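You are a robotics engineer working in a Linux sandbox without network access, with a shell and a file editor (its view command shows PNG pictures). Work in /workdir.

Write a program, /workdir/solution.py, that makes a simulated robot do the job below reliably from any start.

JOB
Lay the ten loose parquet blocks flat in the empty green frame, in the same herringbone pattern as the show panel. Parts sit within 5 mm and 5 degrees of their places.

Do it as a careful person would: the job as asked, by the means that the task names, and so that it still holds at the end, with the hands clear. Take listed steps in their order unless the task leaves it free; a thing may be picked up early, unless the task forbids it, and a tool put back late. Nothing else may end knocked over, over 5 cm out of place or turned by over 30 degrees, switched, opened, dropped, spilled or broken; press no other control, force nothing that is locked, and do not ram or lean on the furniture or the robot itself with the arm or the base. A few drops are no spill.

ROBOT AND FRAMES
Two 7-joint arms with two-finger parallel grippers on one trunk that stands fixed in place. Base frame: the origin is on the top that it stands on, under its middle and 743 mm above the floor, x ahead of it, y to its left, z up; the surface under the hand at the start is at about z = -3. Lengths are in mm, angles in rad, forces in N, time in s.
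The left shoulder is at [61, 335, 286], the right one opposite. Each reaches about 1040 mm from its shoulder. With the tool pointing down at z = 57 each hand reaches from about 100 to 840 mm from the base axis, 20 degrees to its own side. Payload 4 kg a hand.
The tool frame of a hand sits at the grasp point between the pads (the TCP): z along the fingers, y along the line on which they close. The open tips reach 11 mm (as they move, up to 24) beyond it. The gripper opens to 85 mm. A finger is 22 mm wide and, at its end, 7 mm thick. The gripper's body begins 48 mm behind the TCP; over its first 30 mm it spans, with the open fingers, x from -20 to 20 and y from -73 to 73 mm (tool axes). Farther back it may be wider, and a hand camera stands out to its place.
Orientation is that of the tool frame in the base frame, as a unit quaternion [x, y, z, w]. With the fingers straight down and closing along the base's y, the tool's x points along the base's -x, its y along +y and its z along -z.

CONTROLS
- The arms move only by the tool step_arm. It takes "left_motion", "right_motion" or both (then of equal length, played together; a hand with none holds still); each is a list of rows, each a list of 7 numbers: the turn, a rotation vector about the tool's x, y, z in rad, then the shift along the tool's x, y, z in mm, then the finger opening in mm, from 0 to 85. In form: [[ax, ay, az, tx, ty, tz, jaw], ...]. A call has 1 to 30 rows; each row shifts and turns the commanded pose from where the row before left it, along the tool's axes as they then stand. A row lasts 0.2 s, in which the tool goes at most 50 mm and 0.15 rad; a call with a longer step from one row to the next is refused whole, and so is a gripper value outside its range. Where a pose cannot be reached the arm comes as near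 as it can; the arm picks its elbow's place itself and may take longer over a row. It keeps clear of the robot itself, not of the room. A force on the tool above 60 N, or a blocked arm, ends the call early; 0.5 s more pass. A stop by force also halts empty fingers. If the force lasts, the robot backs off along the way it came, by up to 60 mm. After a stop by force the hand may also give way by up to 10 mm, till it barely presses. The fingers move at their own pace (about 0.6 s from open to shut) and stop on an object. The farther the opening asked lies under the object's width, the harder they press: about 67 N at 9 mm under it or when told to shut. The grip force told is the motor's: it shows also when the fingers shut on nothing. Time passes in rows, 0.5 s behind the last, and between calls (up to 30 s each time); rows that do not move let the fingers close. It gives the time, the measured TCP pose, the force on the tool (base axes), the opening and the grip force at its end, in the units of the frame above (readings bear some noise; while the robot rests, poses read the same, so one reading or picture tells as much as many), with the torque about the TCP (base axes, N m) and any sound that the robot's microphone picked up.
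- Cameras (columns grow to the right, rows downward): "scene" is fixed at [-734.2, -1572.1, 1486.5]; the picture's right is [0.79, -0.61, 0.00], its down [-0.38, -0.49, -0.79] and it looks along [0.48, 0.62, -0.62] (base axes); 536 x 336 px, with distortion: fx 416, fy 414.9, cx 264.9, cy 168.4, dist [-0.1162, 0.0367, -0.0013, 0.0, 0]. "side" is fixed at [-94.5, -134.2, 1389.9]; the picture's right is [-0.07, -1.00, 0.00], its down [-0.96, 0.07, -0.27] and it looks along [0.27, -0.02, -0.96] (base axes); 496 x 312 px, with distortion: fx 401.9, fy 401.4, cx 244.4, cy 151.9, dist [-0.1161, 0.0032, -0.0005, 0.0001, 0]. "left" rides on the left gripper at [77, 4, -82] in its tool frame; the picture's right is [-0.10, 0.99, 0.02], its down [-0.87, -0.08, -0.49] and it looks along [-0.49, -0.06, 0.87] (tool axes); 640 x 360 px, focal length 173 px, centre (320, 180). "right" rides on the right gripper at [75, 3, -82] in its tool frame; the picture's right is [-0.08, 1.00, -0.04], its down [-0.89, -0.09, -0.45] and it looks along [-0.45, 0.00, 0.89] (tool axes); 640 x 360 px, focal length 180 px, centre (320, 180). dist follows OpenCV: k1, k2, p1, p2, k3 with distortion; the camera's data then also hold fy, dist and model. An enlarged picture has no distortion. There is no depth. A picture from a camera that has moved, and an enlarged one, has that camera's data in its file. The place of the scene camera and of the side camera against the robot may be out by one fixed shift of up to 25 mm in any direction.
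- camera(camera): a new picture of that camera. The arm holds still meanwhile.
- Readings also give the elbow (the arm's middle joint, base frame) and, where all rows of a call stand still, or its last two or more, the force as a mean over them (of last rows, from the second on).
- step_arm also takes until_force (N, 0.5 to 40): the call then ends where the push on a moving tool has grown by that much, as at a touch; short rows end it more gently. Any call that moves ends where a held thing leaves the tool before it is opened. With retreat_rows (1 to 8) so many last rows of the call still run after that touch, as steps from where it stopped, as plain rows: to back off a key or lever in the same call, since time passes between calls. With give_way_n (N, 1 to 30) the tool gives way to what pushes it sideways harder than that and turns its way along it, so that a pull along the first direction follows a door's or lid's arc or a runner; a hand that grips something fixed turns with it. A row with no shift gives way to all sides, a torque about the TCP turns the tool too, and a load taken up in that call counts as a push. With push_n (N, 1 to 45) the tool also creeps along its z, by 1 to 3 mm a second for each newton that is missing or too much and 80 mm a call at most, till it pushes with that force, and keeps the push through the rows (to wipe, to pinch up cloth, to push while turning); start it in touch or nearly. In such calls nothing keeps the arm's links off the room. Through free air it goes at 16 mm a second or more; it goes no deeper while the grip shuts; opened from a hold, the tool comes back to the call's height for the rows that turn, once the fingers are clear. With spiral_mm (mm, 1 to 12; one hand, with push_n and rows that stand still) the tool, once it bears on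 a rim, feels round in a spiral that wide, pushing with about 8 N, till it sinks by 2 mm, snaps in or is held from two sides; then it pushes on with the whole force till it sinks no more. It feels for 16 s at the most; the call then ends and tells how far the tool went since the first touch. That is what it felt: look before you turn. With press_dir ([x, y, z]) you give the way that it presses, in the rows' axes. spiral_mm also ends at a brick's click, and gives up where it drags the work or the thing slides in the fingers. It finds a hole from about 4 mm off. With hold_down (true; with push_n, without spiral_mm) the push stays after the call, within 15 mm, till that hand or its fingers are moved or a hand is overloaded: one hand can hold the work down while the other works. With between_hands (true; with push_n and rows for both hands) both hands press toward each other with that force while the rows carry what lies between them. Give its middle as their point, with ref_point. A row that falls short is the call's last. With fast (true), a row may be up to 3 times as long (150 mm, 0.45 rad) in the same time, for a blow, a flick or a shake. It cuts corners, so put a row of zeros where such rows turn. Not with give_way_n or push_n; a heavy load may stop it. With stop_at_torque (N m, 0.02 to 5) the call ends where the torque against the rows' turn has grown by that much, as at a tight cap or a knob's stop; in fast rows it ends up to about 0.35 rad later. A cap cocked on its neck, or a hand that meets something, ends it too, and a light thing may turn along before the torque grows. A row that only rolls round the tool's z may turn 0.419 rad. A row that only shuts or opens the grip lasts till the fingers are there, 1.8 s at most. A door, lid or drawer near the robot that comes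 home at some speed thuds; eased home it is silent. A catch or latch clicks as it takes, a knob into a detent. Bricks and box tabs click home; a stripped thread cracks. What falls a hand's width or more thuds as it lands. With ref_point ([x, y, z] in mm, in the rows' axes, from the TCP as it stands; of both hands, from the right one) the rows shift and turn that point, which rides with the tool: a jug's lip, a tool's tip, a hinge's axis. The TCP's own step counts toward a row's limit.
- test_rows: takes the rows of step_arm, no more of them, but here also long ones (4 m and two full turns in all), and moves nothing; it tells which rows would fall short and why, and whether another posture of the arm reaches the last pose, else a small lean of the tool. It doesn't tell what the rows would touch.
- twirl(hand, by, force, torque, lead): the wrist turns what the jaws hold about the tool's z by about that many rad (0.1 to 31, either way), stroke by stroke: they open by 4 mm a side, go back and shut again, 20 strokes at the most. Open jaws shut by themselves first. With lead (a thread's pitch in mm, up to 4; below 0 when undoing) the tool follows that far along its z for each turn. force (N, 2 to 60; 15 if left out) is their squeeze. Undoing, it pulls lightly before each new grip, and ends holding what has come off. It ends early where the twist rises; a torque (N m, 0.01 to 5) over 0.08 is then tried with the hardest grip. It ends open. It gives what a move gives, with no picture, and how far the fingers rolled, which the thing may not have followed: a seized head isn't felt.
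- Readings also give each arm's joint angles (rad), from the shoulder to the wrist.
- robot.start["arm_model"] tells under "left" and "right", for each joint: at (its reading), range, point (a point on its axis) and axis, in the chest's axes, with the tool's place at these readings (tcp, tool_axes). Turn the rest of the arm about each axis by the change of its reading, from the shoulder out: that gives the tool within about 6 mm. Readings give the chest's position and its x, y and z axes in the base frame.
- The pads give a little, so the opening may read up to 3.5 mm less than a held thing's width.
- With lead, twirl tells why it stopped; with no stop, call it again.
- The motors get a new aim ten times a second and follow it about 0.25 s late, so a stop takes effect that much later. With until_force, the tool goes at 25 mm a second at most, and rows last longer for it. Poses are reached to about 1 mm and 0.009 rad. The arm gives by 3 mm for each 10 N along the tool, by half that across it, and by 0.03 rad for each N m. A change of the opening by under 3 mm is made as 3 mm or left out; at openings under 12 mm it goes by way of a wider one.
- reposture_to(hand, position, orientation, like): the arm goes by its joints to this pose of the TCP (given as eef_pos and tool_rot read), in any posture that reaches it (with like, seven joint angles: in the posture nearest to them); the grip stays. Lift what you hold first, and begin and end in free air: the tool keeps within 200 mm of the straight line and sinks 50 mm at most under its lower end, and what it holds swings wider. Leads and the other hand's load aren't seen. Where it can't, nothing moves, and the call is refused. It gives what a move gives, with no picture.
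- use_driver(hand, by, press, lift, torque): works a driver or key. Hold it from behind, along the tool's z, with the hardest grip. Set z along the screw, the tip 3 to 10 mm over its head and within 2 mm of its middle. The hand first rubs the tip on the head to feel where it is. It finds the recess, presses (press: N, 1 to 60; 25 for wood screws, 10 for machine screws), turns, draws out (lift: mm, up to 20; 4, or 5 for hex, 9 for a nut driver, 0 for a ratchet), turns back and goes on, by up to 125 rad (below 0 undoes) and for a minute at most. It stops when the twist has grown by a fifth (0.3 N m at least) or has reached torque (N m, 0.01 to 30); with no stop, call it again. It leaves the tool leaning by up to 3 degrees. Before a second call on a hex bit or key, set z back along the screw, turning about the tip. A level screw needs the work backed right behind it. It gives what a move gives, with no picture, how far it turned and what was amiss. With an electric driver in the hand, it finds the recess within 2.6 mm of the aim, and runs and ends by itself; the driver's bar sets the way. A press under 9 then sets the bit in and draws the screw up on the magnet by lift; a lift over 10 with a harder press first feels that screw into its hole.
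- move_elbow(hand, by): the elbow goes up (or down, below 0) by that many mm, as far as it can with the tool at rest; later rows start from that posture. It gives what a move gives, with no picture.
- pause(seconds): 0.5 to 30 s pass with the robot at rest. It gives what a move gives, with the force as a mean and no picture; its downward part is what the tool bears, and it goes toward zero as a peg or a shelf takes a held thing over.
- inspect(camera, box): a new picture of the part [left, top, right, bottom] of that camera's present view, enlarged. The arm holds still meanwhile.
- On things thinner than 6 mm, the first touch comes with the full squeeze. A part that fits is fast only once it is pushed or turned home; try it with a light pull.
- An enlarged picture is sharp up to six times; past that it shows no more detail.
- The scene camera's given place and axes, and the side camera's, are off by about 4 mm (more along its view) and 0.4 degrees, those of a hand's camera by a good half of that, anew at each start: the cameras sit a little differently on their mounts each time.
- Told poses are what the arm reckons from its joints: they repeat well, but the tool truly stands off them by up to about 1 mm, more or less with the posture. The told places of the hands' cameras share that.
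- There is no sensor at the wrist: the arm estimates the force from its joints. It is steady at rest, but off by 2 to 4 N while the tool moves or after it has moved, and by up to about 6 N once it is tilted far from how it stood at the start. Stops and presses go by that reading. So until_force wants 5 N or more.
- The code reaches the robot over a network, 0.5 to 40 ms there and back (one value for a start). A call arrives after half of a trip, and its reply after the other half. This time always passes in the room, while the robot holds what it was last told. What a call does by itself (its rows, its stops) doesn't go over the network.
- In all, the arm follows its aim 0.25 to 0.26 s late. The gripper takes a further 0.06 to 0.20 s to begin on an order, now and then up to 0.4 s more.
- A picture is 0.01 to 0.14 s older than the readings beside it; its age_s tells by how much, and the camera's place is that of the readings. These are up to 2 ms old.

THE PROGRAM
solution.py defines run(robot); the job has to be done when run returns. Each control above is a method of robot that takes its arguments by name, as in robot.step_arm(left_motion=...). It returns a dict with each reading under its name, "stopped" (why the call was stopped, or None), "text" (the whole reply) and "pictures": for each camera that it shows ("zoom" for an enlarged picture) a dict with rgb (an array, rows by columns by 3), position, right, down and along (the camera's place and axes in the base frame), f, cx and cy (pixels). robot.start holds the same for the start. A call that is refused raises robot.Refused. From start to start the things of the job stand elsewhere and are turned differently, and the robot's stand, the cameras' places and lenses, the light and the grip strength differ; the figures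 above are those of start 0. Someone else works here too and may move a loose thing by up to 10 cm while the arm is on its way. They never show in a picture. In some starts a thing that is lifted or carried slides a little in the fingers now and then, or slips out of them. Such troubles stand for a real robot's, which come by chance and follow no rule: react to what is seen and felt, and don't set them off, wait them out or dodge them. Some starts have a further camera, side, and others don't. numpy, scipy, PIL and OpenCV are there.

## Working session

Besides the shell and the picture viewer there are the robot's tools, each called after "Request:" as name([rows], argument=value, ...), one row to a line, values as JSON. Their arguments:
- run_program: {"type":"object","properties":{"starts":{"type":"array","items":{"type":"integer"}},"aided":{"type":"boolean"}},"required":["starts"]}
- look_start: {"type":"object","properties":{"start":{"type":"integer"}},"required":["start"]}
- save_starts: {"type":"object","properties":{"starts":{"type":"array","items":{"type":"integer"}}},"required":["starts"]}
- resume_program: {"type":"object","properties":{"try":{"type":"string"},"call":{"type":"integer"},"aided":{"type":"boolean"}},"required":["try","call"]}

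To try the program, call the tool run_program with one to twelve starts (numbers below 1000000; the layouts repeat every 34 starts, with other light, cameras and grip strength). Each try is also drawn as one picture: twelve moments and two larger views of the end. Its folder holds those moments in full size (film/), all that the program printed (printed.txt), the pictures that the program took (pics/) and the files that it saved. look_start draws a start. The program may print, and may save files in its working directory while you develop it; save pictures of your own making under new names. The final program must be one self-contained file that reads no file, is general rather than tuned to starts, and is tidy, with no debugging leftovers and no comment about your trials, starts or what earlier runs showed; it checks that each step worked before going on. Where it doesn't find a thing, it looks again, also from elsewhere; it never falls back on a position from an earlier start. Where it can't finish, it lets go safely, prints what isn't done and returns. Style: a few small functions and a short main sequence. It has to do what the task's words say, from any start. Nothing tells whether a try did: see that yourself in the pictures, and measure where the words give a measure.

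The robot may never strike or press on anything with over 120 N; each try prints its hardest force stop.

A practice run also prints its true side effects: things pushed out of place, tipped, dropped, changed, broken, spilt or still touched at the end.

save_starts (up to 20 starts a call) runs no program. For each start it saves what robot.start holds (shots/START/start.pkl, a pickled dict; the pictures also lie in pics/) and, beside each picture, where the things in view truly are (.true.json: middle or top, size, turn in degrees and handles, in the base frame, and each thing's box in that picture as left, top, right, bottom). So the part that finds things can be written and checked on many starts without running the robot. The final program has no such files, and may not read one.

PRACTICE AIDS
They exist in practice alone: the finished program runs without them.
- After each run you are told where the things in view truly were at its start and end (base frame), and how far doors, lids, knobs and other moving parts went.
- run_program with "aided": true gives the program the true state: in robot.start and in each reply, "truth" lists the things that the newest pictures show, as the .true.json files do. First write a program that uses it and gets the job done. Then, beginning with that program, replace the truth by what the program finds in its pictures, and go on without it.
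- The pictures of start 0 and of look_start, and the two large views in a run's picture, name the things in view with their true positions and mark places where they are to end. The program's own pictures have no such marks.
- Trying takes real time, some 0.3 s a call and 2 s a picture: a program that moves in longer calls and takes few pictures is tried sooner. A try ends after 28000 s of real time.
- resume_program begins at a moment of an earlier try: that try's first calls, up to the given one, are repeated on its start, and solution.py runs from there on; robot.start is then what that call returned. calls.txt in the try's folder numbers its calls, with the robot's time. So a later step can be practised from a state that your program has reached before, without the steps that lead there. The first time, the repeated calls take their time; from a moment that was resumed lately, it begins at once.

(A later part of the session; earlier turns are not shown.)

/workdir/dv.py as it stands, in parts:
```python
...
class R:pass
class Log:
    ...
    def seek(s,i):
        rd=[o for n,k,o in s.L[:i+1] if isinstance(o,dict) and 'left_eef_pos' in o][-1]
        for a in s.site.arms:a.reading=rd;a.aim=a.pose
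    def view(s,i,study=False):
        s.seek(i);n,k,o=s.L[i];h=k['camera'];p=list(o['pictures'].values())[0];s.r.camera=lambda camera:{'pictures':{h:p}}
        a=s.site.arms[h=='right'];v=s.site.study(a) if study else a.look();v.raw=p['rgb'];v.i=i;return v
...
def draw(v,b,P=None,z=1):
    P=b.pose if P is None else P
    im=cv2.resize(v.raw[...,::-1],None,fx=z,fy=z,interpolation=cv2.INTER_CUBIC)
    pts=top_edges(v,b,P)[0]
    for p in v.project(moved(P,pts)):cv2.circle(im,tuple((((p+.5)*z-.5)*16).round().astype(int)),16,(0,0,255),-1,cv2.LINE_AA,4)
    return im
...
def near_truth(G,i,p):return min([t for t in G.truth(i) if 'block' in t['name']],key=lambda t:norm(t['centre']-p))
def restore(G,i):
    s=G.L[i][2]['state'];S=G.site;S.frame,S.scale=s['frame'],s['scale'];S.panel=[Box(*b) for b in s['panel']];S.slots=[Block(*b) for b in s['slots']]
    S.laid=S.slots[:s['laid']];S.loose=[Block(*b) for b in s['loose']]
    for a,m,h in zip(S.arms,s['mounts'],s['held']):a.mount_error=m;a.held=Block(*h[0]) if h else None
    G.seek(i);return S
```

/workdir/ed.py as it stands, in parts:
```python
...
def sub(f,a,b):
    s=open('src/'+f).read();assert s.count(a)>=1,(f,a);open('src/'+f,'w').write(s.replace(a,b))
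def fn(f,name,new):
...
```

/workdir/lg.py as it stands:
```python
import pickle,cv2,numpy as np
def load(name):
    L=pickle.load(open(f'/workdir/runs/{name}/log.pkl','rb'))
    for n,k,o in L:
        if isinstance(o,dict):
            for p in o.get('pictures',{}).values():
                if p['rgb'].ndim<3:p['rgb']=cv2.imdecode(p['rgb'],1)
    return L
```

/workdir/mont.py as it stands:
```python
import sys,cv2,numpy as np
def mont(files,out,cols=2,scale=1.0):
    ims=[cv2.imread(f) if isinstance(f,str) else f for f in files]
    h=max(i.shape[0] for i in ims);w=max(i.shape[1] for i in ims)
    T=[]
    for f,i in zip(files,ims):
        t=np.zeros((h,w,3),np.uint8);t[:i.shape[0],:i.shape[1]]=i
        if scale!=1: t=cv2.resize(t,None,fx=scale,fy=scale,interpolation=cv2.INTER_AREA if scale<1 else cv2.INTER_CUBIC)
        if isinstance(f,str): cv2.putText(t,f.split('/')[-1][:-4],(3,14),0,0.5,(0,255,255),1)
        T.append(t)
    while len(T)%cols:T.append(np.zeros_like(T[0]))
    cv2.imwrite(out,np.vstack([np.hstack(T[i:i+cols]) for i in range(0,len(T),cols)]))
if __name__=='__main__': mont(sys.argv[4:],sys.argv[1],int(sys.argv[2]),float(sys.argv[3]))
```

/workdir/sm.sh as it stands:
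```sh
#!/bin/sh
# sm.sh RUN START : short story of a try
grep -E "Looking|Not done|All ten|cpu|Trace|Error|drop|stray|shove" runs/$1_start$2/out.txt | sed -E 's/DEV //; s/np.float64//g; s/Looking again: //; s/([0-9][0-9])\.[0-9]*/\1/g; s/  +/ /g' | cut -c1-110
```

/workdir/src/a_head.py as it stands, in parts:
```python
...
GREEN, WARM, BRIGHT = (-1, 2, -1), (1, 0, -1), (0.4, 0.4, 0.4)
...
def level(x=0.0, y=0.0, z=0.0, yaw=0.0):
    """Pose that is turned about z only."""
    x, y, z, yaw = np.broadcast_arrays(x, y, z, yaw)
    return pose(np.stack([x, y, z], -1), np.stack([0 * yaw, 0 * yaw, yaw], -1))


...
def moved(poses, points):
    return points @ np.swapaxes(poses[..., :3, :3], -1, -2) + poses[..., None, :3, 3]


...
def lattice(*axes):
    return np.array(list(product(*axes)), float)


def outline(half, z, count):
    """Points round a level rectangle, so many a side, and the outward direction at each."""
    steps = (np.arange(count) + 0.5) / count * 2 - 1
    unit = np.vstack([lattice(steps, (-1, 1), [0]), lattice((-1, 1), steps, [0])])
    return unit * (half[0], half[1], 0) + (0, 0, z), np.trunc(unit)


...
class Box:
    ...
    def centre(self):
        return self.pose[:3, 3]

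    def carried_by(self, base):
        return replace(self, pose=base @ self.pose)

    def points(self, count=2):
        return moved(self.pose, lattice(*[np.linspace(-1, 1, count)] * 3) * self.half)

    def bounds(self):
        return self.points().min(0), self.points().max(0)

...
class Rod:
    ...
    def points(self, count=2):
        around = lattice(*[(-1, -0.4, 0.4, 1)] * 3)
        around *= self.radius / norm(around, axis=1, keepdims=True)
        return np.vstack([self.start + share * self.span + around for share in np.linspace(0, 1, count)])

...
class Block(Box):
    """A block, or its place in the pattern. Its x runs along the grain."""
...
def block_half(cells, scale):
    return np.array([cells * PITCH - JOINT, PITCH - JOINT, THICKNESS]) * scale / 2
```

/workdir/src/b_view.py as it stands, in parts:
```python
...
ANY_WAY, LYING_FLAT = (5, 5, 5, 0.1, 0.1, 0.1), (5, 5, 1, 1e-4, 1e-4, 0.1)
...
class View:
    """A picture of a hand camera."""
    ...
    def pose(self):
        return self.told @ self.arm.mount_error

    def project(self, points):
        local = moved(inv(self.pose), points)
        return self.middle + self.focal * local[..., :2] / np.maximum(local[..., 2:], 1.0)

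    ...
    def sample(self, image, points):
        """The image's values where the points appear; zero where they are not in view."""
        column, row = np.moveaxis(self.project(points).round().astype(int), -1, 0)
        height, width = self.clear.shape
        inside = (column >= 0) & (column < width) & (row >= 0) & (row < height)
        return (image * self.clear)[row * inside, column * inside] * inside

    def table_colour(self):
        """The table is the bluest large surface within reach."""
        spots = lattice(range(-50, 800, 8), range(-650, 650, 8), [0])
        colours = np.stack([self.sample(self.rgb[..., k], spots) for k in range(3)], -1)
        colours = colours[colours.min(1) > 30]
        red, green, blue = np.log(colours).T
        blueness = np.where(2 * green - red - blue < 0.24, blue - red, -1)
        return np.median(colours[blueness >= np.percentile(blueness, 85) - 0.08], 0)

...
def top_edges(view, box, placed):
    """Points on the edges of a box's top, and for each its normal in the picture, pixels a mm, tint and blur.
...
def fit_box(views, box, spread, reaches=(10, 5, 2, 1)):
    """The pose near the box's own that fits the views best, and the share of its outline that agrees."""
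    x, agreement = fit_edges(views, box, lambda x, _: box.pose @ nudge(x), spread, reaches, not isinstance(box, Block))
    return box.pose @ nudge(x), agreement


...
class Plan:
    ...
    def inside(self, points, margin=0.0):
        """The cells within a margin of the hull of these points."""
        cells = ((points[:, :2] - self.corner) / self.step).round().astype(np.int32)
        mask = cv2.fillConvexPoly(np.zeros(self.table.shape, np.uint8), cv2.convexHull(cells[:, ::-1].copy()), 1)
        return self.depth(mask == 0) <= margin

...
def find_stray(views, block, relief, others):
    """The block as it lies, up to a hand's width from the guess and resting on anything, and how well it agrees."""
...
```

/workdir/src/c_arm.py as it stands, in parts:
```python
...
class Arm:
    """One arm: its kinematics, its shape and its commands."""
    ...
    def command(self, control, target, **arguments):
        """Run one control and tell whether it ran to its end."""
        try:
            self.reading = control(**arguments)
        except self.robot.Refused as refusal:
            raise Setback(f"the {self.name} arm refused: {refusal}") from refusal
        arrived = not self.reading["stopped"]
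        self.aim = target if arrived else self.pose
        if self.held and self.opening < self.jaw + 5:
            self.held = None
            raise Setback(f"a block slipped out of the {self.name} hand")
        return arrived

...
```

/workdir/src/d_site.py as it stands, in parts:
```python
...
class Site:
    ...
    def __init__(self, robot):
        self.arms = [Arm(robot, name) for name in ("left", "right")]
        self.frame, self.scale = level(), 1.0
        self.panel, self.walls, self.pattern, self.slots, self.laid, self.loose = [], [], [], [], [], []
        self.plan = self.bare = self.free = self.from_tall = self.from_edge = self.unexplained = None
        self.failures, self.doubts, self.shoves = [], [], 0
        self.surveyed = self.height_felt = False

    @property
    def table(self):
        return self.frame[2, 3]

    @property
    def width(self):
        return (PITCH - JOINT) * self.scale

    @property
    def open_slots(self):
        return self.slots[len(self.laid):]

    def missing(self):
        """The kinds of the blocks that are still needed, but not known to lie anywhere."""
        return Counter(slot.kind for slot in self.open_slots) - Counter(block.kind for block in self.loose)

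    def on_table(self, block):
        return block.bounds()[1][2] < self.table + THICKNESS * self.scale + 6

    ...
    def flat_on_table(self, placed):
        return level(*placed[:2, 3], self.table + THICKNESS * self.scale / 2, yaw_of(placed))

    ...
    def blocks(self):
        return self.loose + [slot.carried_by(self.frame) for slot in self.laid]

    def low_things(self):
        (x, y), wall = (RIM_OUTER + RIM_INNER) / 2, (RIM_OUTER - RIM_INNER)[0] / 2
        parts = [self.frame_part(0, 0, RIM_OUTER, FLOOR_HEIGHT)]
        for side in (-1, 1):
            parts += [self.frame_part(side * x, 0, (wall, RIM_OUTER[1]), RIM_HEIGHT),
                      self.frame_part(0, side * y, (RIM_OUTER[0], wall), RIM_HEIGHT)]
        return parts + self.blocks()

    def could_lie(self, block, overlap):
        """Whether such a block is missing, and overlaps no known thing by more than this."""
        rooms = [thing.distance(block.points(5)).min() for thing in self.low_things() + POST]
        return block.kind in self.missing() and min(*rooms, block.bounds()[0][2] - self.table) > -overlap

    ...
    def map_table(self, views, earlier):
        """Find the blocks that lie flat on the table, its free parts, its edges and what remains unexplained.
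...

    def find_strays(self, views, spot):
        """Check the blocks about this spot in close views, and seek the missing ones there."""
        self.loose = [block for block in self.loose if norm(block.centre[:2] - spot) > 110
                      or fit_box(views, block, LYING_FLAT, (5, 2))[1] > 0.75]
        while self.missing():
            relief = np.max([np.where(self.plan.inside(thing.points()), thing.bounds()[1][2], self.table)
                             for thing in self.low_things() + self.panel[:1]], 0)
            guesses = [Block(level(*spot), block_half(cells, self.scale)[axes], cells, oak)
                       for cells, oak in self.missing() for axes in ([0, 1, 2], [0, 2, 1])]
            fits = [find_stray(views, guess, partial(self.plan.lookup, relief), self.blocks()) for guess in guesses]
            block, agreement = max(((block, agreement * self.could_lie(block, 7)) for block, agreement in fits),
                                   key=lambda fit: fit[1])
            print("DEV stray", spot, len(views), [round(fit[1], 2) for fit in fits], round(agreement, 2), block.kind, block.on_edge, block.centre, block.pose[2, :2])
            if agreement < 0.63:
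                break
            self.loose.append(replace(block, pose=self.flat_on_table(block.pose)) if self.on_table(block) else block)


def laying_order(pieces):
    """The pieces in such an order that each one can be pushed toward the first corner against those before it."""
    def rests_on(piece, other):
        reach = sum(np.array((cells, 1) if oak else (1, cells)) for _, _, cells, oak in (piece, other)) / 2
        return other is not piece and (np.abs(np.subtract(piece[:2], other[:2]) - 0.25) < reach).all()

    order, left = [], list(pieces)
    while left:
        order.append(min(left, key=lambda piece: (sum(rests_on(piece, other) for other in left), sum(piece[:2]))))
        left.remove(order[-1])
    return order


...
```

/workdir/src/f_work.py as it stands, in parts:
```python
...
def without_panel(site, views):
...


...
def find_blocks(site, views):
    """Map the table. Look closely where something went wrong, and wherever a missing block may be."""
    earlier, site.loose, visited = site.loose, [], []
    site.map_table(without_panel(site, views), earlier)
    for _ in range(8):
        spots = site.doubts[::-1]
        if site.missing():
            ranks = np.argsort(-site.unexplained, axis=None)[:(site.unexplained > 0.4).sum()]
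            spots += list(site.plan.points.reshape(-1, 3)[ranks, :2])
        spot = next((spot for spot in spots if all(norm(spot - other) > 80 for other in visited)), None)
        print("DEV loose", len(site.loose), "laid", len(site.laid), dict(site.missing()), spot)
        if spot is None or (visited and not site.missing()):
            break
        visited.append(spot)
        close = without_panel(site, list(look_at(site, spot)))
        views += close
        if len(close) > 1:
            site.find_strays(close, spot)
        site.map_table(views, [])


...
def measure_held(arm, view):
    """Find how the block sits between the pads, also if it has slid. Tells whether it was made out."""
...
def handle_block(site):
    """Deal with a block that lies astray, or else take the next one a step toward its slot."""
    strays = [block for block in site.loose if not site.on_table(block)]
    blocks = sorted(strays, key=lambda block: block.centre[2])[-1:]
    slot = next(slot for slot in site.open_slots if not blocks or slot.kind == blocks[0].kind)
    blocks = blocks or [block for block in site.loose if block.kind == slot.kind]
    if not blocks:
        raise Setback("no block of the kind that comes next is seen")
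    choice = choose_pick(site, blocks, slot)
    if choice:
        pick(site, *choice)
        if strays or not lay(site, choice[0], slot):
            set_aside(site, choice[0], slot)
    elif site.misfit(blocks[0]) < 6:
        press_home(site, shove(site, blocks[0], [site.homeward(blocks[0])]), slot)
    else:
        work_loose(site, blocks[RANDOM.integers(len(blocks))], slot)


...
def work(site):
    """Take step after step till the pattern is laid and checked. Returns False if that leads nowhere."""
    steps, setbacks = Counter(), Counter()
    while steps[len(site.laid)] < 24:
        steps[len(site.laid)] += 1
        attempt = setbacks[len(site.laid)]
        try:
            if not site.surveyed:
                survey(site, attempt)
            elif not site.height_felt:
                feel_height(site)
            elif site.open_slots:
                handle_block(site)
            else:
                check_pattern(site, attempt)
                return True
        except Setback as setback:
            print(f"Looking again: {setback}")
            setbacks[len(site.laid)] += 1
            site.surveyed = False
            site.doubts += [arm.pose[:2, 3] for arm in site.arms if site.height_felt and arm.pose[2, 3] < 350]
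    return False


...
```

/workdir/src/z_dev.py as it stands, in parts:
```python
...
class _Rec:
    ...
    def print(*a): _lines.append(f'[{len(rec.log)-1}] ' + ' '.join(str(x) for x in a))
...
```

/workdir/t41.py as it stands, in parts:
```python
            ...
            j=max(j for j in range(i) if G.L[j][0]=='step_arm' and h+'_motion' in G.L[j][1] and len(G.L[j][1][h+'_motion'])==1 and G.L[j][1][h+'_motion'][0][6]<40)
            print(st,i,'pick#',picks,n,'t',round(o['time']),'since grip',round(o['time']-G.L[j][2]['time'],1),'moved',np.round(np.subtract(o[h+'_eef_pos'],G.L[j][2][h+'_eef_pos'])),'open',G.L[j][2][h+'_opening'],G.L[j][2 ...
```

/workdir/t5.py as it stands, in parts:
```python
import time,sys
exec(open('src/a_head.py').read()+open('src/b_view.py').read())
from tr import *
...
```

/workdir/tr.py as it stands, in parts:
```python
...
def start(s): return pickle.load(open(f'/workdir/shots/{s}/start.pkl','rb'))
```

View /workdir/v/m.png

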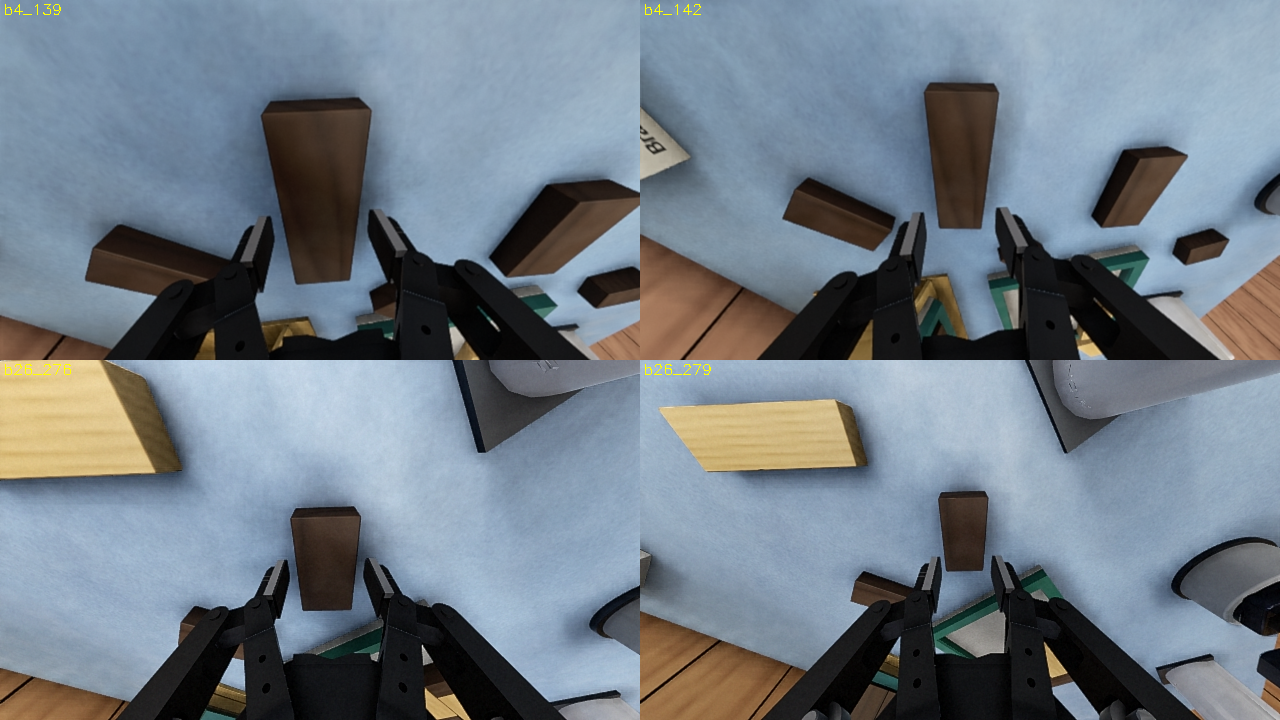

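```bash
cd /workdir && cat ed.py && cat > e1.py <<'E'
from ed import *
sub('c_arm','self.opening < self.jaw + 5','self.opening < self.jaw + 9')
sub('b_view','''        spots = lattice(range(-50, 800, 8), range(-650, 650, 8), [0])
''','''        below = lattice(*[range(-150, 150, 8)] * 2, [0]) + self.tool[:3, 3] * (1, 1, 0)
        spots = np.vstack([below, lattice(range(-50, 800, 8), range(-650, 650, 8), [0])])
''')
sub('d_site','''    def missing(self):''','''    @property
    def strays(self):
        return [block for block in self.loose if not self.on_table(block)]

    def missing(self):''')
s=open('src/d_site.py').read()
a=s.index('    def find_strays');b=s.index('\n\ndef laying_order')
s=s[:a]+'''    def seek_block(self, views, spot):
        """Seek a missing block in close views of a spot, however it may lie. Tells whether one was found."""
        relief = np.max([np.where(self.plan.inside(thing.points()), thing.bounds()[1][2], self.table)
                         for thing in self.low_things() + self.panel[:1]], 0)
        guesses = [Block(level(*spot), block_half(cells, self.scale)[axes], cells, oak)
                   for cells, oak in self.missing() for axes in ([0, 1, 2], [0, 2, 1])]
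        fits = [find_stray(views, guess, partial(self.plan.lookup, relief), self.blocks()) for guess in guesses]
        print("DEV stray?", spot, len(views), [round(fit[1], 2) for fit in fits])
        for block, agreement in sorted(fits, key=lambda fit: -fit[1]):
            if agreement > 0.63 and self.could_lie(block, 7):
                print("DEV stray", round(agreement, 2), block.kind, block.on_edge, block.centre, block.pose[2, :2])
                block.pose = self.flat_on_table(block.pose) if self.on_table(block) else block.pose
                self.loose.append(block)
                return True
        return False

    def search_spot(self, views, spot):
        """Seek the missing blocks about a spot. Forget those that don't show there, unless one may lie on them."""
        doubtful = [block for block in self.loose
                    if norm(block.centre[:2] - spot) < 110 and fit_box(views, block, LYING_FLAT, (5, 2))[1] < 0.75]
        for forgotten in ([], doubtful) if doubtful else ([],):
            self.loose = [block for block in self.loose if block not in forgotten]
            while self.seek_block(views, spot):
                pass
            if self.strays:
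                break
'''+s[b:]
open('src/d_site.py','w').write(s)
sub('f_work','site.find_strays(close, spot)','site.search_spot(close, spot)')
sub('f_work','''        if site.missing():
            ranks''','''        if site.missing() and not site.strays:
            ranks''')
sub('f_work','''    strays = [block for block in site.loose if not site.on_table(block)]
''','''    strays = site.strays
''')
E
python3 e1.py; grep -n "def search_spot" -A12 src/d_site.py
```

```text
import re
def sub(f,a,b):
    s=open('src/'+f).read();assert s.count(a)>=1,(f,a);open('src/'+f,'w').write(s.replace(a,b))
def fn(f,name,new):
    L=open('src/'+f).read().split('\n');i=[k for k,l in enumerate(L) if re.match(r' *(def|class) '+name+r'[(:]',l)];assert len(i)==1,(name,i);i=i[0]
    ind=len(L[i])-len(L[i].lstrip());j=i+1
    while j<len(L) and (not L[j].strip() or len(L[j])-len(L[j].lstrip())>ind):j+=1
    while not L[j-1].strip():j-=1
    new=new.strip('\n').split('\n') if new.strip() else []
    if not new:
        while j<len(L)-1 and not L[j].strip():j+=1
    open('src/'+f,'w').write('\n'.join(L[:i]+new+L[j:]))Traceback (most recent call last):
  File "/workdir/e1.py", line 2, in <module>
    sub('c_arm','self.opening < self.jaw + 5','self.opening < self.jaw + 9')
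    ~~~^^^^^^^^^^^^^^^^^^^^^^^^^^^^^^^^^^^^^^^^^^^^^^^^^^^^^^^^^^^^^^^^^^^^^
  File "/workdir/ed.py", line 3, in sub
    s=open('src/'+f).read();assert s.count(a)>=1,(f,a);open('src/'+f,'w').write(s.replace(a,b))
      ~~~~^^^^^^^^^^
FileNotFoundError: [Errno 2] No such file or directory: 'src/c_arm'
```

```bash
cd /workdir && cat > e1.py <<'E'
from ed import *
sub('c_arm.py','self.opening < self.jaw + 5','self.opening < self.jaw + 9')
sub('b_view.py','''        spots = lattice(range(-50, 800, 8), range(-650, 650, 8), [0])
''','''        below = lattice(*[range(-150, 150, 8)] * 2, [0]) + self.tool[:3, 3] * (1, 1, 0)
        spots = np.vstack([below, lattice(range(-50, 800, 8), range(-650, 650, 8), [0])])
''')
sub('d_site.py','''    def missing(self):''','''    @property
    def strays(self):
        return [block for block in self.loose if not self.on_table(block)]

    def missing(self):''')
fn('d_site.py','find_strays','''
    def seek_missing(self, views, spot):
        """Seek the missing blocks in close views of a spot, however they may lie."""
        while self.missing():
            relief = np.max([np.where(self.plan.inside(thing.points()), thing.bounds()[1][2], self.table)
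                             for thing in self.low_things() + self.panel[:1]], 0)
            guesses = [Block(level(*spot), block_half(cells, self.scale)[axes], cells, oak)
                       for cells, oak in self.missing() for axes in ([0, 1, 2], [0, 2, 1])]
            fits = [find_stray(views, guess, partial(self.plan.lookup, relief), self.blocks()) for guess in guesses]
            block, agreement = max(((block, agreement * self.could_lie(block, 7)) for block, agreement in fits),
                                   key=lambda fit: fit[1])
            print("DEV stray", spot, len(views), [round(fit[1], 2) for fit in fits], round(agreement, 2), block.kind, block.on_edge, block.centre, block.pose[2, :2])
            if agreement < 0.63:
                break
            self.loose.append(replace(block, pose=self.flat_on_table(block.pose)) if self.on_table(block) else block)

    def search_spot(self, views, spot):
        """Seek the missing blocks about a spot. Forget those that don't show there, unless one may lie on them."""
        self.seek_missing(views, spot)
        shown = [block for block in self.loose
                 if norm(block.centre[:2] - spot) > 110 or fit_box(views, block, LYING_FLAT, (5, 2))[1] > 0.75]
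        if shown != self.loose and not self.strays:
            self.loose = shown
            self.seek_missing(views, spot)
''')
sub('f_work.py','site.find_strays(close, spot)','site.search_spot(close, spot)')
sub('f_work.py','''        if site.missing():
            ranks''','''        if site.missing() and not site.strays:
            ranks''')
sub('f_work.py','''    strays = [block for block in site.loose if not site.on_table(block)]
''','''    strays = site.strays
''')
E
python3 e1.py; cat > t44.py <<'E'
exec(open('dv.py').read())
G=Log('013_start4')
idx=[i for i in G.pics if 283<i<=298];print(idx)
S=restore(G,idx[0]);earlier=S.loose;print(len(earlier))
S=restore(G,300);S.loose=[]
V=without_panel(S,[G.view(i,True) for i in idx]);S.map_table(V,earlier);print(len(S.loose),S.missing())
C=without_panel(S,[G.view(i,True) for i in (300,302,304,306)])
S.search_spot(C,np.array([497.1,-66.7]));print(len(S.loose),S.missing())
v=G.view(342,True);print(v.table_colour(),v.table.mean())
for i in idx+[300,302]:print(G.view(i).table_colour())
E
python3 t44.py
```

```text
[286, 288, 290, 294, 296, 298]
6
DEV wall 0.79
DEV wall 0.9
DEV wall 0.44
DEV wall 0.48
6 Counter({(3, True): 1})
DEV stray [497.1 -66.7] 4 [np.float64(1.0), np.float64(0.76)] 1.0 (3, True) False [496.99 -81.77  21.3 ] [ 0.22 -0.02]
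7 Counter()
[ 97.14 112.36 127.35] 0.37332899305555556
[123.63 147.46 180.05]
[133.56 157.14 190.01]
[114.61 137.48 167.96]
[113.34 134.69 154.34]
[120.1  143.36 164.11]
[152.8  177.9  201.76]
[140.54 162.91 182.67]
[116.96 136.79 154.71]
```

```bash
cd /workdir && cat > e2.py <<'E'
from ed import *
sub('f_work.py','''        except Setback as setback:
''','''        except (Setback, ValueError, IndexError) as setback:  # A fit fails thus on views that show too little.
            isinstance(setback, Setback) or print("DEV", __import__("traceback").format_exc())
''')
E
python3 e2.py; sed 's/np.float64//g' runs/013_start11/out.txt | awk -F'[][]' '$2>=180 && $2<=206' | cut -c1-150; ./sm.sh 013 13;  cat > t45.py <<'E'
exec(open('dv.py').read())
G=Log('013_start11');fs=[]
for i in (194,196,203,291):
    S=restore(G,i);v=G.view(i);a=v.arm
    t=near_truth(G,i,v.tool[:3,3]);print(i,'prior',(a.pose@a.held.pose)[:3,3],'true',t['centre'],t['tilt'],'true in tool',(inv(a.pose)@level(*t['centre']))[:3,3])
    measure_held(a,v);b=a.held.carried_by(a.pose);print('  fit',b.centre,b.pose[2,:2]*57)
    v=G.view(i);f=f'v/b{i}.png';cv2.imwrite(f,draw(v,b,z=2)[:600,320:960]);fs.append(f)
mont(fs,'v/m.png',2,1)
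E
python3 t45.py
```

```text
[181] DEV  press 0.1
[186] DEV pick right (2, False) [106.2  -58.38   6.44] [ 0.23  1.24 -0.4 ] 0.94 [0. 0.]
[189] DEV  still 0.97
[191] DEV  still 0.88
[194] DEV held [-0.48  0.42  0.05] [-0.    0.33  0.19] 0.8
[194] DEV lay [ 67.48 -46.98  22.23] [2.06 2.1 ] tips 13.1
[196] DEV held [ 9.72  0.86 -0.73] [ 0.01 -1.62 -0.18] 0.81
[198] DEV  shift [15.   15.    9.24] [14.19 14.43  8.38] False [-1.0, -1.2, 1.3]
[199] DEV  shift [-0.7  -0.7   9.24] [ 3.74  7.03 10.68] True [1.7, -0.8, -0.1]
[200] Looking again: something is in the way of a block
[201] DEV aside [ 490. -210.]
[203] DEV held [-7.42 -0.54  1.76] [0.   5.49 0.08] 0.87
[65] a block slipped out of the right hand
[175] a block slipped out of the right hand
[198] stray [352 119] 4 [0.99, 0.73] 0.99 (2, False) False [352 116 17] [-0.01 -0.01]
[198] shove left [352 116 52] [-4.11 7.35 -0. ]
[203] shoved [351 121 52 ] [1.6, -2.3, 9.1] None
[229] stray [348 123] 4 [0.96, 0.59] 0.96 (2, False) False [351 120 17] [0. 0.]
[229] shove left [351 120 51] [-2.62 3.94 -0. ]
[234] shoved [350 120 51] [0.4, -3.0, 10] None
[341] a block slipped out of the left hand
[365] stray [338 -31] 4 [0.98, 0.75] 0.98 (3, False) False [352 -19 39] [-0. -0.]
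[446] All ten blocks are laid as the panel shows.
[446] cpu 114
194 prior [105.32 -57.48  64.72] true [106.0, -58.0, 65.0] 0 true in tool [-12.03  -0.63  23.78]
DEV held [-0.48  0.42  0.05] [-0.    0.33  0.19] 0.8
  fit [104.85 -57.04  64.68] [-0.41 -0.07]
196 prior [319.61 -37.5   68.25] true [322.0, -37.0, 66.0] 4 true in tool [-10.65   0.26  26.35]
DEV held [ 9.72  0.86 -0.73] [ 0.01 -1.62 -0.18] 0.81
  fit [329.35 -36.95  68.94] [1.52 0.05]
203 prior [ 489.32 -210.36   76.36] true [484.0, -205.0, 73.0] 5 true in tool [-10.75  -0.72  26.57]
DEV held [-7.42 -0.54  1.76] [0.   5.49 0.08] 0.87
  fit [ 483.19 -206.21   74.44] [-5.43  0.09]
291 prior [ 171.6  -363.05   64.44] true [171.0, -363.0, 64.0] 0 true in tool [ 2.66  0.02 25.74]
DEV held [-2.47 -0.29  1.78] [-0.05  0.71  0.07] 0.49
  fit [ 171.6  -363.05   64.44] [-0.11 -0.01]
```

View /workdir/v/m.png

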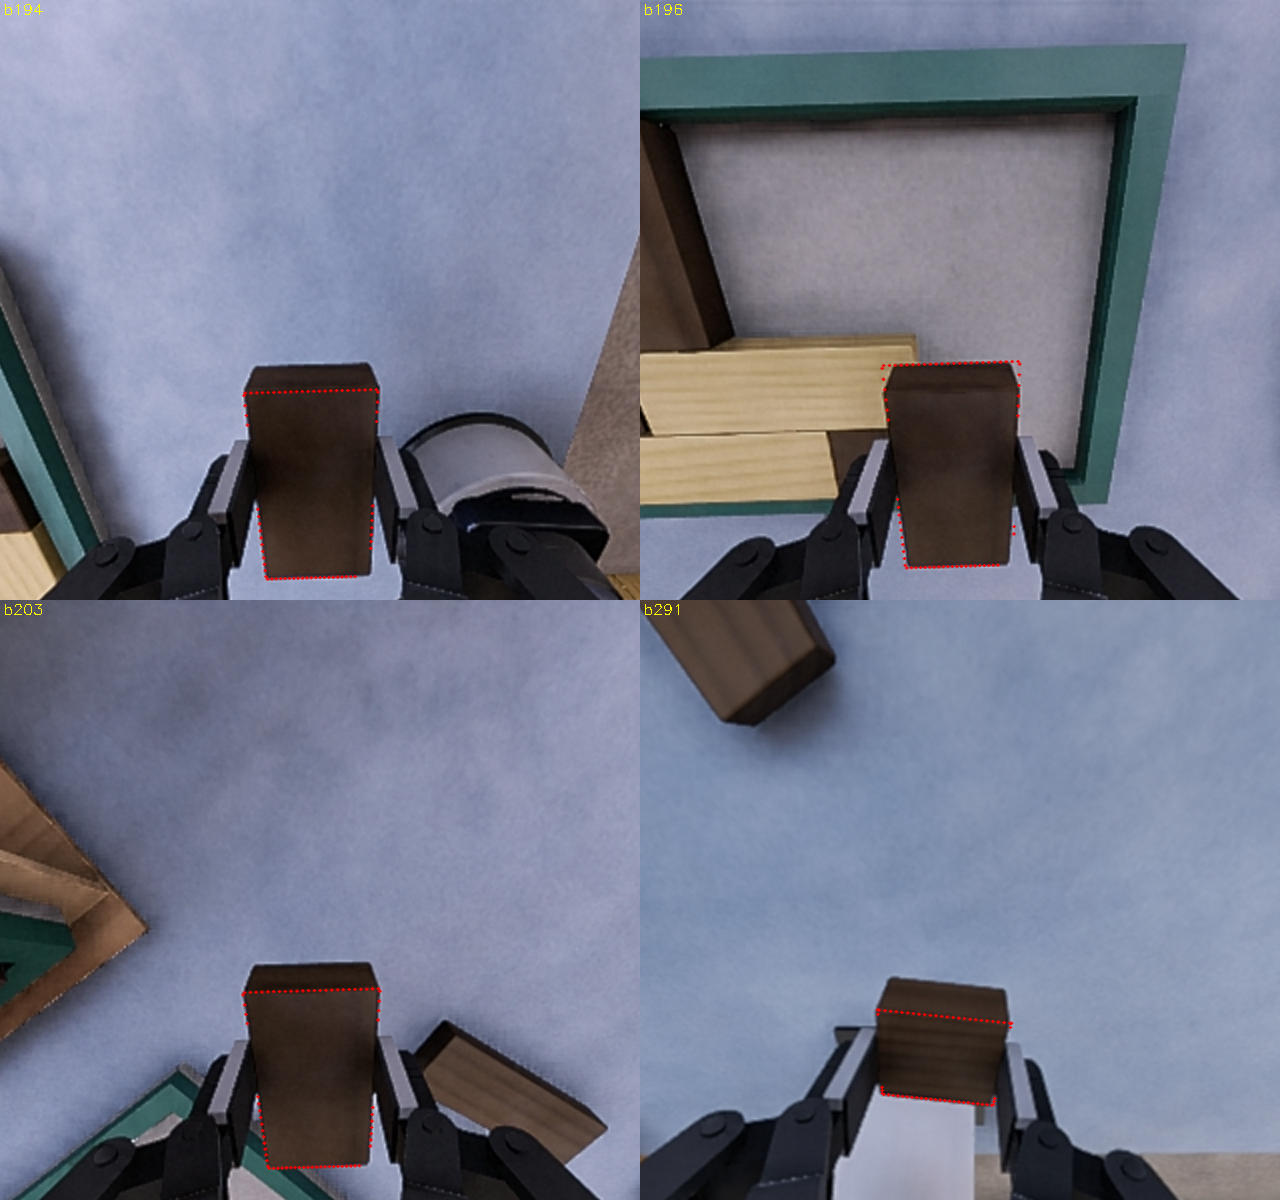

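```bash
cd /workdir && cat t27.py; ls *.pkl; ls runs | sed 's/_.*//' | uniq -c; du -sh runs; df -h . | tail -1
```

```text
exec(open('dv.py').read())
C=pickle.load(open('held.pkl','rb'));G=Log('003_start0') if 0 else None
r=R();r.start=pickle.load(open('shots/0/start.pkl','rb'));A={n:Arm(r,n) for n in('left','right')}
def strength(view,box,P):
    points, normals, zoom, tints, blur = top_edges(view, box, P)
    off,w=nearest_edges(view,view.project(moved(P,points)),normals,np.full(len(points),4.),tints)
    ends=np.abs(points[:,0])>box.half[0]-1.1 if abs((inv(view.tool)@P)[0,0])>.5 else np.abs(points[:,1])>box.half[1]-1.1
    g=w*np.exp(-(off/blur[:,0]/1.5)**2)
    return g.mean()
def mh(arm,view,starts,spread,mode,margin):
    about = arm.pose @ pose(arm.held.centre)
    rest, best = pose(-arm.held.centre) @ arm.held.pose, 0.0;P=about@rest
    for slide in starts:
        x, q = fit_edges([view], arm.held, lambda x, _: about @ nudge(slide + x) @ rest,spread, (4, 2, 1))
        Q=about @ nudge(slide + x) @ rest
        if mode:q=strength(view,arm.held,Q)
        q-=margin*norm((slide+x)[[0,2,4]]*(.3,1,50))
        if q > best: best,P= q, Q
    return P,best
st=lattice((0,-5,5,-10,10),[0],(0,4),[0],[0],[0]);s1=st[::2]
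V={'a':(st,(3,.7,2,.006,.04,.006),0,.005),'b':(st,(3,.7,2,.006,.04,.006),1,.005),'c':(s1,(3,.7,2,.006,.04,.006),0,.01),'d':(s1,(3,.7,2,.006,.04,.006),0,.0)}
V={k:V[k] for k in sys.argv[1]}
res={}
for s,i,o,rd,n,me,h,t in C:
    if (s,i) in[('3',325),('3',833),('3',836),('8',384),('8',388),('8',543),('8',545)]:continue
    a=A[n];a.reading=rd;a.mount_error=me;a.held=Block(*h);v=View(o['pictures'][n],a)
    tt=min(t['tilt'],180-t['tilt']);h=a.held.pose.copy()
    for k,arg in V.items():
      for dx in (0,8):
        a.held.pose=level(dx*(-1)**i)@h
        P,q=mh(a,v,*arg);e=(np.array(t['centre'])-P[:3,3])@a.pose[:3,:3];et=tt-np.degrees(np.arccos(min(abs(P[2,2]),1)))
        res.setdefault((k,dx),[]).append((*e,et,q))
        if (abs(e[0])>2.8 or abs(e[2])>3.5 or abs(et)>3):print(k,s,i,dx,a.held.kind,e,tt,round(et,1),round(q,2))
for k,r in res.items():
    r=np.array(r);print(k,r.std(0),abs(r).max(0),r[:,4].min())
held.pkl
pan.pkl
stray.pkl
      1 003
      1 004
     12 005
      6 006
      3 007
      1 008
      3 009
     10 010
      6 011
      8 012
     12 013
4.0G	runs
/dev/vda        252G  5.9G   76G   8% /
```

```bash
cd /workdir && cat > t46.py <<'E'
exec(open('dv.py').read())
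C=[]
for d in sorted(glob.glob('runs/01[23]_start*')):
    L=pickle.load(open(d+'/log.pkl','rb'));rd=L[0][2]
    for i,(n,k,o) in enumerate(L):
        if not isinstance(o,dict):continue
        if 'left_eef_pos' in o:rd={a:b for a,b in o.items() if a not in('pictures','truth','state','text')}
        if n=='camera':
            h=k['camera'];j=int(h=='right');st=o['state']
            if st['held'][j] and rd[h+'_opening']>41:
                t=min([t for t in o['truth'] if 'block' in t['name']],key=lambda t:norm(np.subtract(t['centre'],rd[h+'_eef_pos'])))
                C.append((d[5:].replace('start',''),i,o['pictures'][h],rd,h,st['mounts'][j],st['held'][j][0],t))
pickle.dump(C,open('held2.pkl','wb'));print(len(C))
E
python3 t46.py; cat lg.py; cat > b_held.py <<'E'
exec(open('dv.py').read())
C=pickle.load(open('held2.pkl','rb'))
r=R();r.start=pickle.load(open('shots/0/start.pkl','rb'));A={n:Arm(r,n) for n in('left','right')}
real=print;last=[]
def print(*a):last[:]=a
res={}
for s,i,p,rd,n,me,h,t in C[int(sys.argv[1])::int(sys.argv[2])]:
    p=dict(p,rgb=cv2.imdecode(p['rgb'],1))
    a=A[n];a.reading=rd;a.mount_error=me;tt=min(t['tilt'],180-t['tilt'])
    for dx in (0,7):
        a.held=Block(*h);a.held.pose=level(dx*(-1)**i)@a.held.pose;v=View(p,a)
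        ok=measure_held(a,v);q=last[-1];P=a.pose@a.held.pose
        e=(np.array(t['centre'])-P[:3,3])@a.pose[:3,:3];et=tt-np.degrees(np.arccos(min(abs(P[2,2]),1)))
        res.setdefault(dx,[]).append((*e,et,q))
        if (abs(e[0])>3 or abs(e[2])>3.5 or abs(et)>3 or not ok):real(s,i,dx,a.held.kind,e.round(1),tt,round(et,1),q)
for k,r in res.items():
    r=np.array(r);real(k,len(r),r.mean(0),r.std(0),abs(r).max(0),np.percentile(r[:,4],(0,1,5)))
E
export OMP_NUM_THREADS=1 OPENBLAS_NUM_THREADS=1; time (python3 b_held.py 0 2 > o0.txt & python3 b_held.py 1 2 > o1.txt; wait); cat o0.txt o1.txt
```

```text
500
import pickle,cv2,numpy as np
def load(name):
    L=pickle.load(open(f'/workdir/runs/{name}/log.pkl','rb'))
    for n,k,o in L:
        if isinstance(o,dict):
            for p in o.get('pictures',{}).values():
                if p['rgb'].ndim<3:p['rgb']=cv2.imdecode(p['rgb'],1)
    return L
012_22 108 7 (3, True) [-5.   0.5  2.5] 5 -1.8 0.88
013_11 196 0 (2, False) [-7.3 -1.   3. ] 4 2.5 0.81
013_11 196 7 (2, False) [-7.5 -1.   3.2] 4 2.6 0.83
013_11 291 0 (1, False) [-0.5  0.   0.5] 0 -0.1 0.49
013_11 291 7 (1, False) [ 3.   0.5 -2.1] 0 -1.3 0.52
013_26 149 0 (3, True) [-3.5  0.4  0.3] 1 0.4 0.78
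013_26 416 0 (3, False) [0.5 0.3 3.4] 10 6.8 0.7
013_26 416 7 (3, False) [-0.4  0.4  3.7] 10 6.4 0.71
013_29 194 7 (3, False) [-5.5 -0.   0.1] 0 -0.1 0.83
0 250 [-0.16  0.06  0.2  -0.12  0.9 ] [0.96 0.69 0.87 0.79 0.07] [7.27 3.21 3.4  6.84 1.  ] [0.49 0.65 0.72]
7 250 [-0.17  0.07  0.18 -0.14  0.88] [1.07 0.69 0.91 0.78 0.07] [7.46 3.21 3.69 6.35 0.98] [0.52 0.64 0.71]
012_15 200 7 (2, False) [-6.7  0.5  0.9] 1 0.0 0.84
013_27 64 0 (3, False) [-3.4 -0.2  0.8] 0 -1.2 0.88
013_27 64 7 (3, False) [-3.3 -0.2  0.7] 0 -1.2 0.87
0 250 [-0.22  0.09  0.17 -0.27  0.91] [0.88 0.7  0.79 0.54 0.06] [3.42 2.41 2.56 2.62 1.  ] [0.57 0.73 0.8 ]
7 250 [-0.3   0.09  0.2  -0.3   0.89] [0.95 0.69 0.8  0.56 0.06] [6.68 2.42 3.43 2.18 0.98] [0.55 0.69 0.78]
real	1m46.080s
user	3m26.492s
sys	0m0.513s
```

```bash
cd /workdir && cp src/b_view.py b_view.bak && cat > e3.py <<'E'
from ed import *
fn('b_view.py','top_edges','''
def edge_points(view, box, placed):
    """Points on the edges of a box's top, and for each its normal in the picture, pixels a mm, tint and blur.

    Brightness is the tint where the box's darker side shows. A mere sliver of that side blurs the edge.
    A held block casts no shadow, so the lower edge of that side counts too.
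    """
    points, outward = outline(box.half, box.half[2], 24)
    stack = [points, points + np.cross(outward, (0, 0, 1)), points + outward, points - (0, 0, 1)]
    pixels, ahead, *beside = view.project(moved(placed, np.stack(stack)))
    normals = (ahead - pixels)[:, ::-1] * (1, -1) / (norm(ahead - pixels, axis=1, keepdims=True) + 1e-9)
    out, down = ((beside - pixels) * normals).sum(2)
    side, zoom = down[:, None] * 2 * box.half[2], np.hypot(out, down / 2)
    sliver, tints = (side > 0) & (side < 4), np.where(side < 4, box.tint, BRIGHT)
    in_view = view.sample(1, moved(placed, points)) > 0
    points -= outward * box.bevel * np.where(side < 4, 0.4, 1) + sliver * (0, 0, box.half[2])
    chosen = np.r_[np.flatnonzero(in_view), np.flatnonzero(in_view & (side[:, 0] > 4) & (box is view.arm.held))]
    points, tints = points[chosen], tints[chosen]
    points[in_view.sum():, 2], tints[in_view.sum():] = -box.half[2], box.tint
    return points, normals[chosen], zoom[chosen], tints, 1 + (sliver * side / 2)[chosen]
''')
sub('b_view.py','top_edges(','edge_points(')
E
python3 e3.py; sed -i 's/top_edges/edge_points/' dv.py; export OMP_NUM_THREADS=1 OPENBLAS_NUM_THREADS=1; time (python3 b_held.py 0 2 > o0.txt & python3 b_held.py 1 2 > o1.txt; wait); cat o0.txt o1.txt
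```

```text
012_12 149 0 (1, False) [ 1.8  0.3 -3.6] 0 -2.9 0.88
012_12 149 7 (1, False) [ 1.9  0.2 -3.7] 0 -2.9 0.86
012_12 446 0 (1, False) [ 1.5 -0.1  0.6] 0 -3.6 0.56
012_12 446 7 (1, False) [ 1.4 -0.   0.7] 0 -3.6 0.54
012_14 467 7 (1, False) [ 0.3 -0.  -1.6] 0 -3.1 0.83
012_14 486 0 (1, False) [0.1 0.1 0. ] 0 -4.2 0.87
012_14 486 7 (1, False) [0.1 0.  0.1] 0 -4.1 0.86
012_17 154 7 (1, False) [ 2.6  0.2 -3.6] 0 -1.7 0.82
012_19 45 0 (3, True) [-4.  -1.2  0.6] 0 -0.9 0.82
012_22 108 7 (3, True) [-5.   0.5  2.5] 5 -1.8 0.88
012_22 372 0 (1, False) [-3.9 -0.6  7.4] 22 -1.9 0.59
012_22 510 7 (3, False) [-7.2 -0.4  0.2] 1 -0.4 0.88
013_26 416 0 (3, False) [0.5 0.3 3.4] 10 6.8 0.7
013_26 416 7 (3, False) [-0.4  0.4  3.7] 10 6.4 0.71
013_27 95 0 (1, False) [ 5.6  0.8 -6.4] 0 -3.7 0.86
013_27 95 7 (1, False) [ 5.3  0.7 -6.1] 0 -3.5 0.87
013_27 115 0 (1, False) [ 3.  -0.6 -4.1] 1 0.6 0.95
013_27 115 7 (1, False) [ 3.3 -0.7 -4.4] 1 0.5 0.93
013_30 120 0 (1, False) [ 1.8  0.1 -3.6] 0 -2.3 0.89
0 250 [ 0.23  0.07 -0.13 -0.3   0.9 ] [1.11 0.68 1.37 0.94 0.07] [5.58 3.21 7.36 6.84 0.99] [0.56 0.65 0.74]
7 250 [ 0.21  0.07 -0.16 -0.35  0.89] [1.18 0.68 1.3  0.92 0.07] [7.25 3.21 6.11 6.35 0.98] [0.54 0.63 0.72]
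012_17 157 0 (1, False) [ 2.5  0.6 -1. ] 0 -4.8 0.87
012_17 157 7 (1, False) [ 3.2  0.9 -4.2] 0 -2.6 0.75
012_19 134 0 (1, False) [ 0.9 -0.3 -0.5] 0 -3.1 0.9
012_19 134 7 (1, False) [ 0.7 -0.6 -0.3] 0 -3.0 0.87
012_22 215 0 (1, False) [ 2.6 -0.5 -4.2] 0 -2.6 0.87
012_22 215 7 (1, False) [ 2.9 -0.7 -4.5] 0 -2.5 0.89
013_27 112 7 (1, False) [ 3.9 -0.6 -3.2] 0 -1.2 0.92
0 250 [ 0.22  0.09 -0.19 -0.47  0.91] [1.02 0.69 1.15 0.77 0.06] [2.94 2.41 4.16 4.79 1.  ] [0.54 0.62 0.8 ]
7 250 [ 0.18  0.09 -0.2  -0.5   0.89] [1.06 0.69 1.21 0.73 0.06] [3.93 2.42 4.47 3.01 0.98] [0.52 0.61 0.78]
real	1m41.064s
user	3m17.961s
sys	0m0.454s
```

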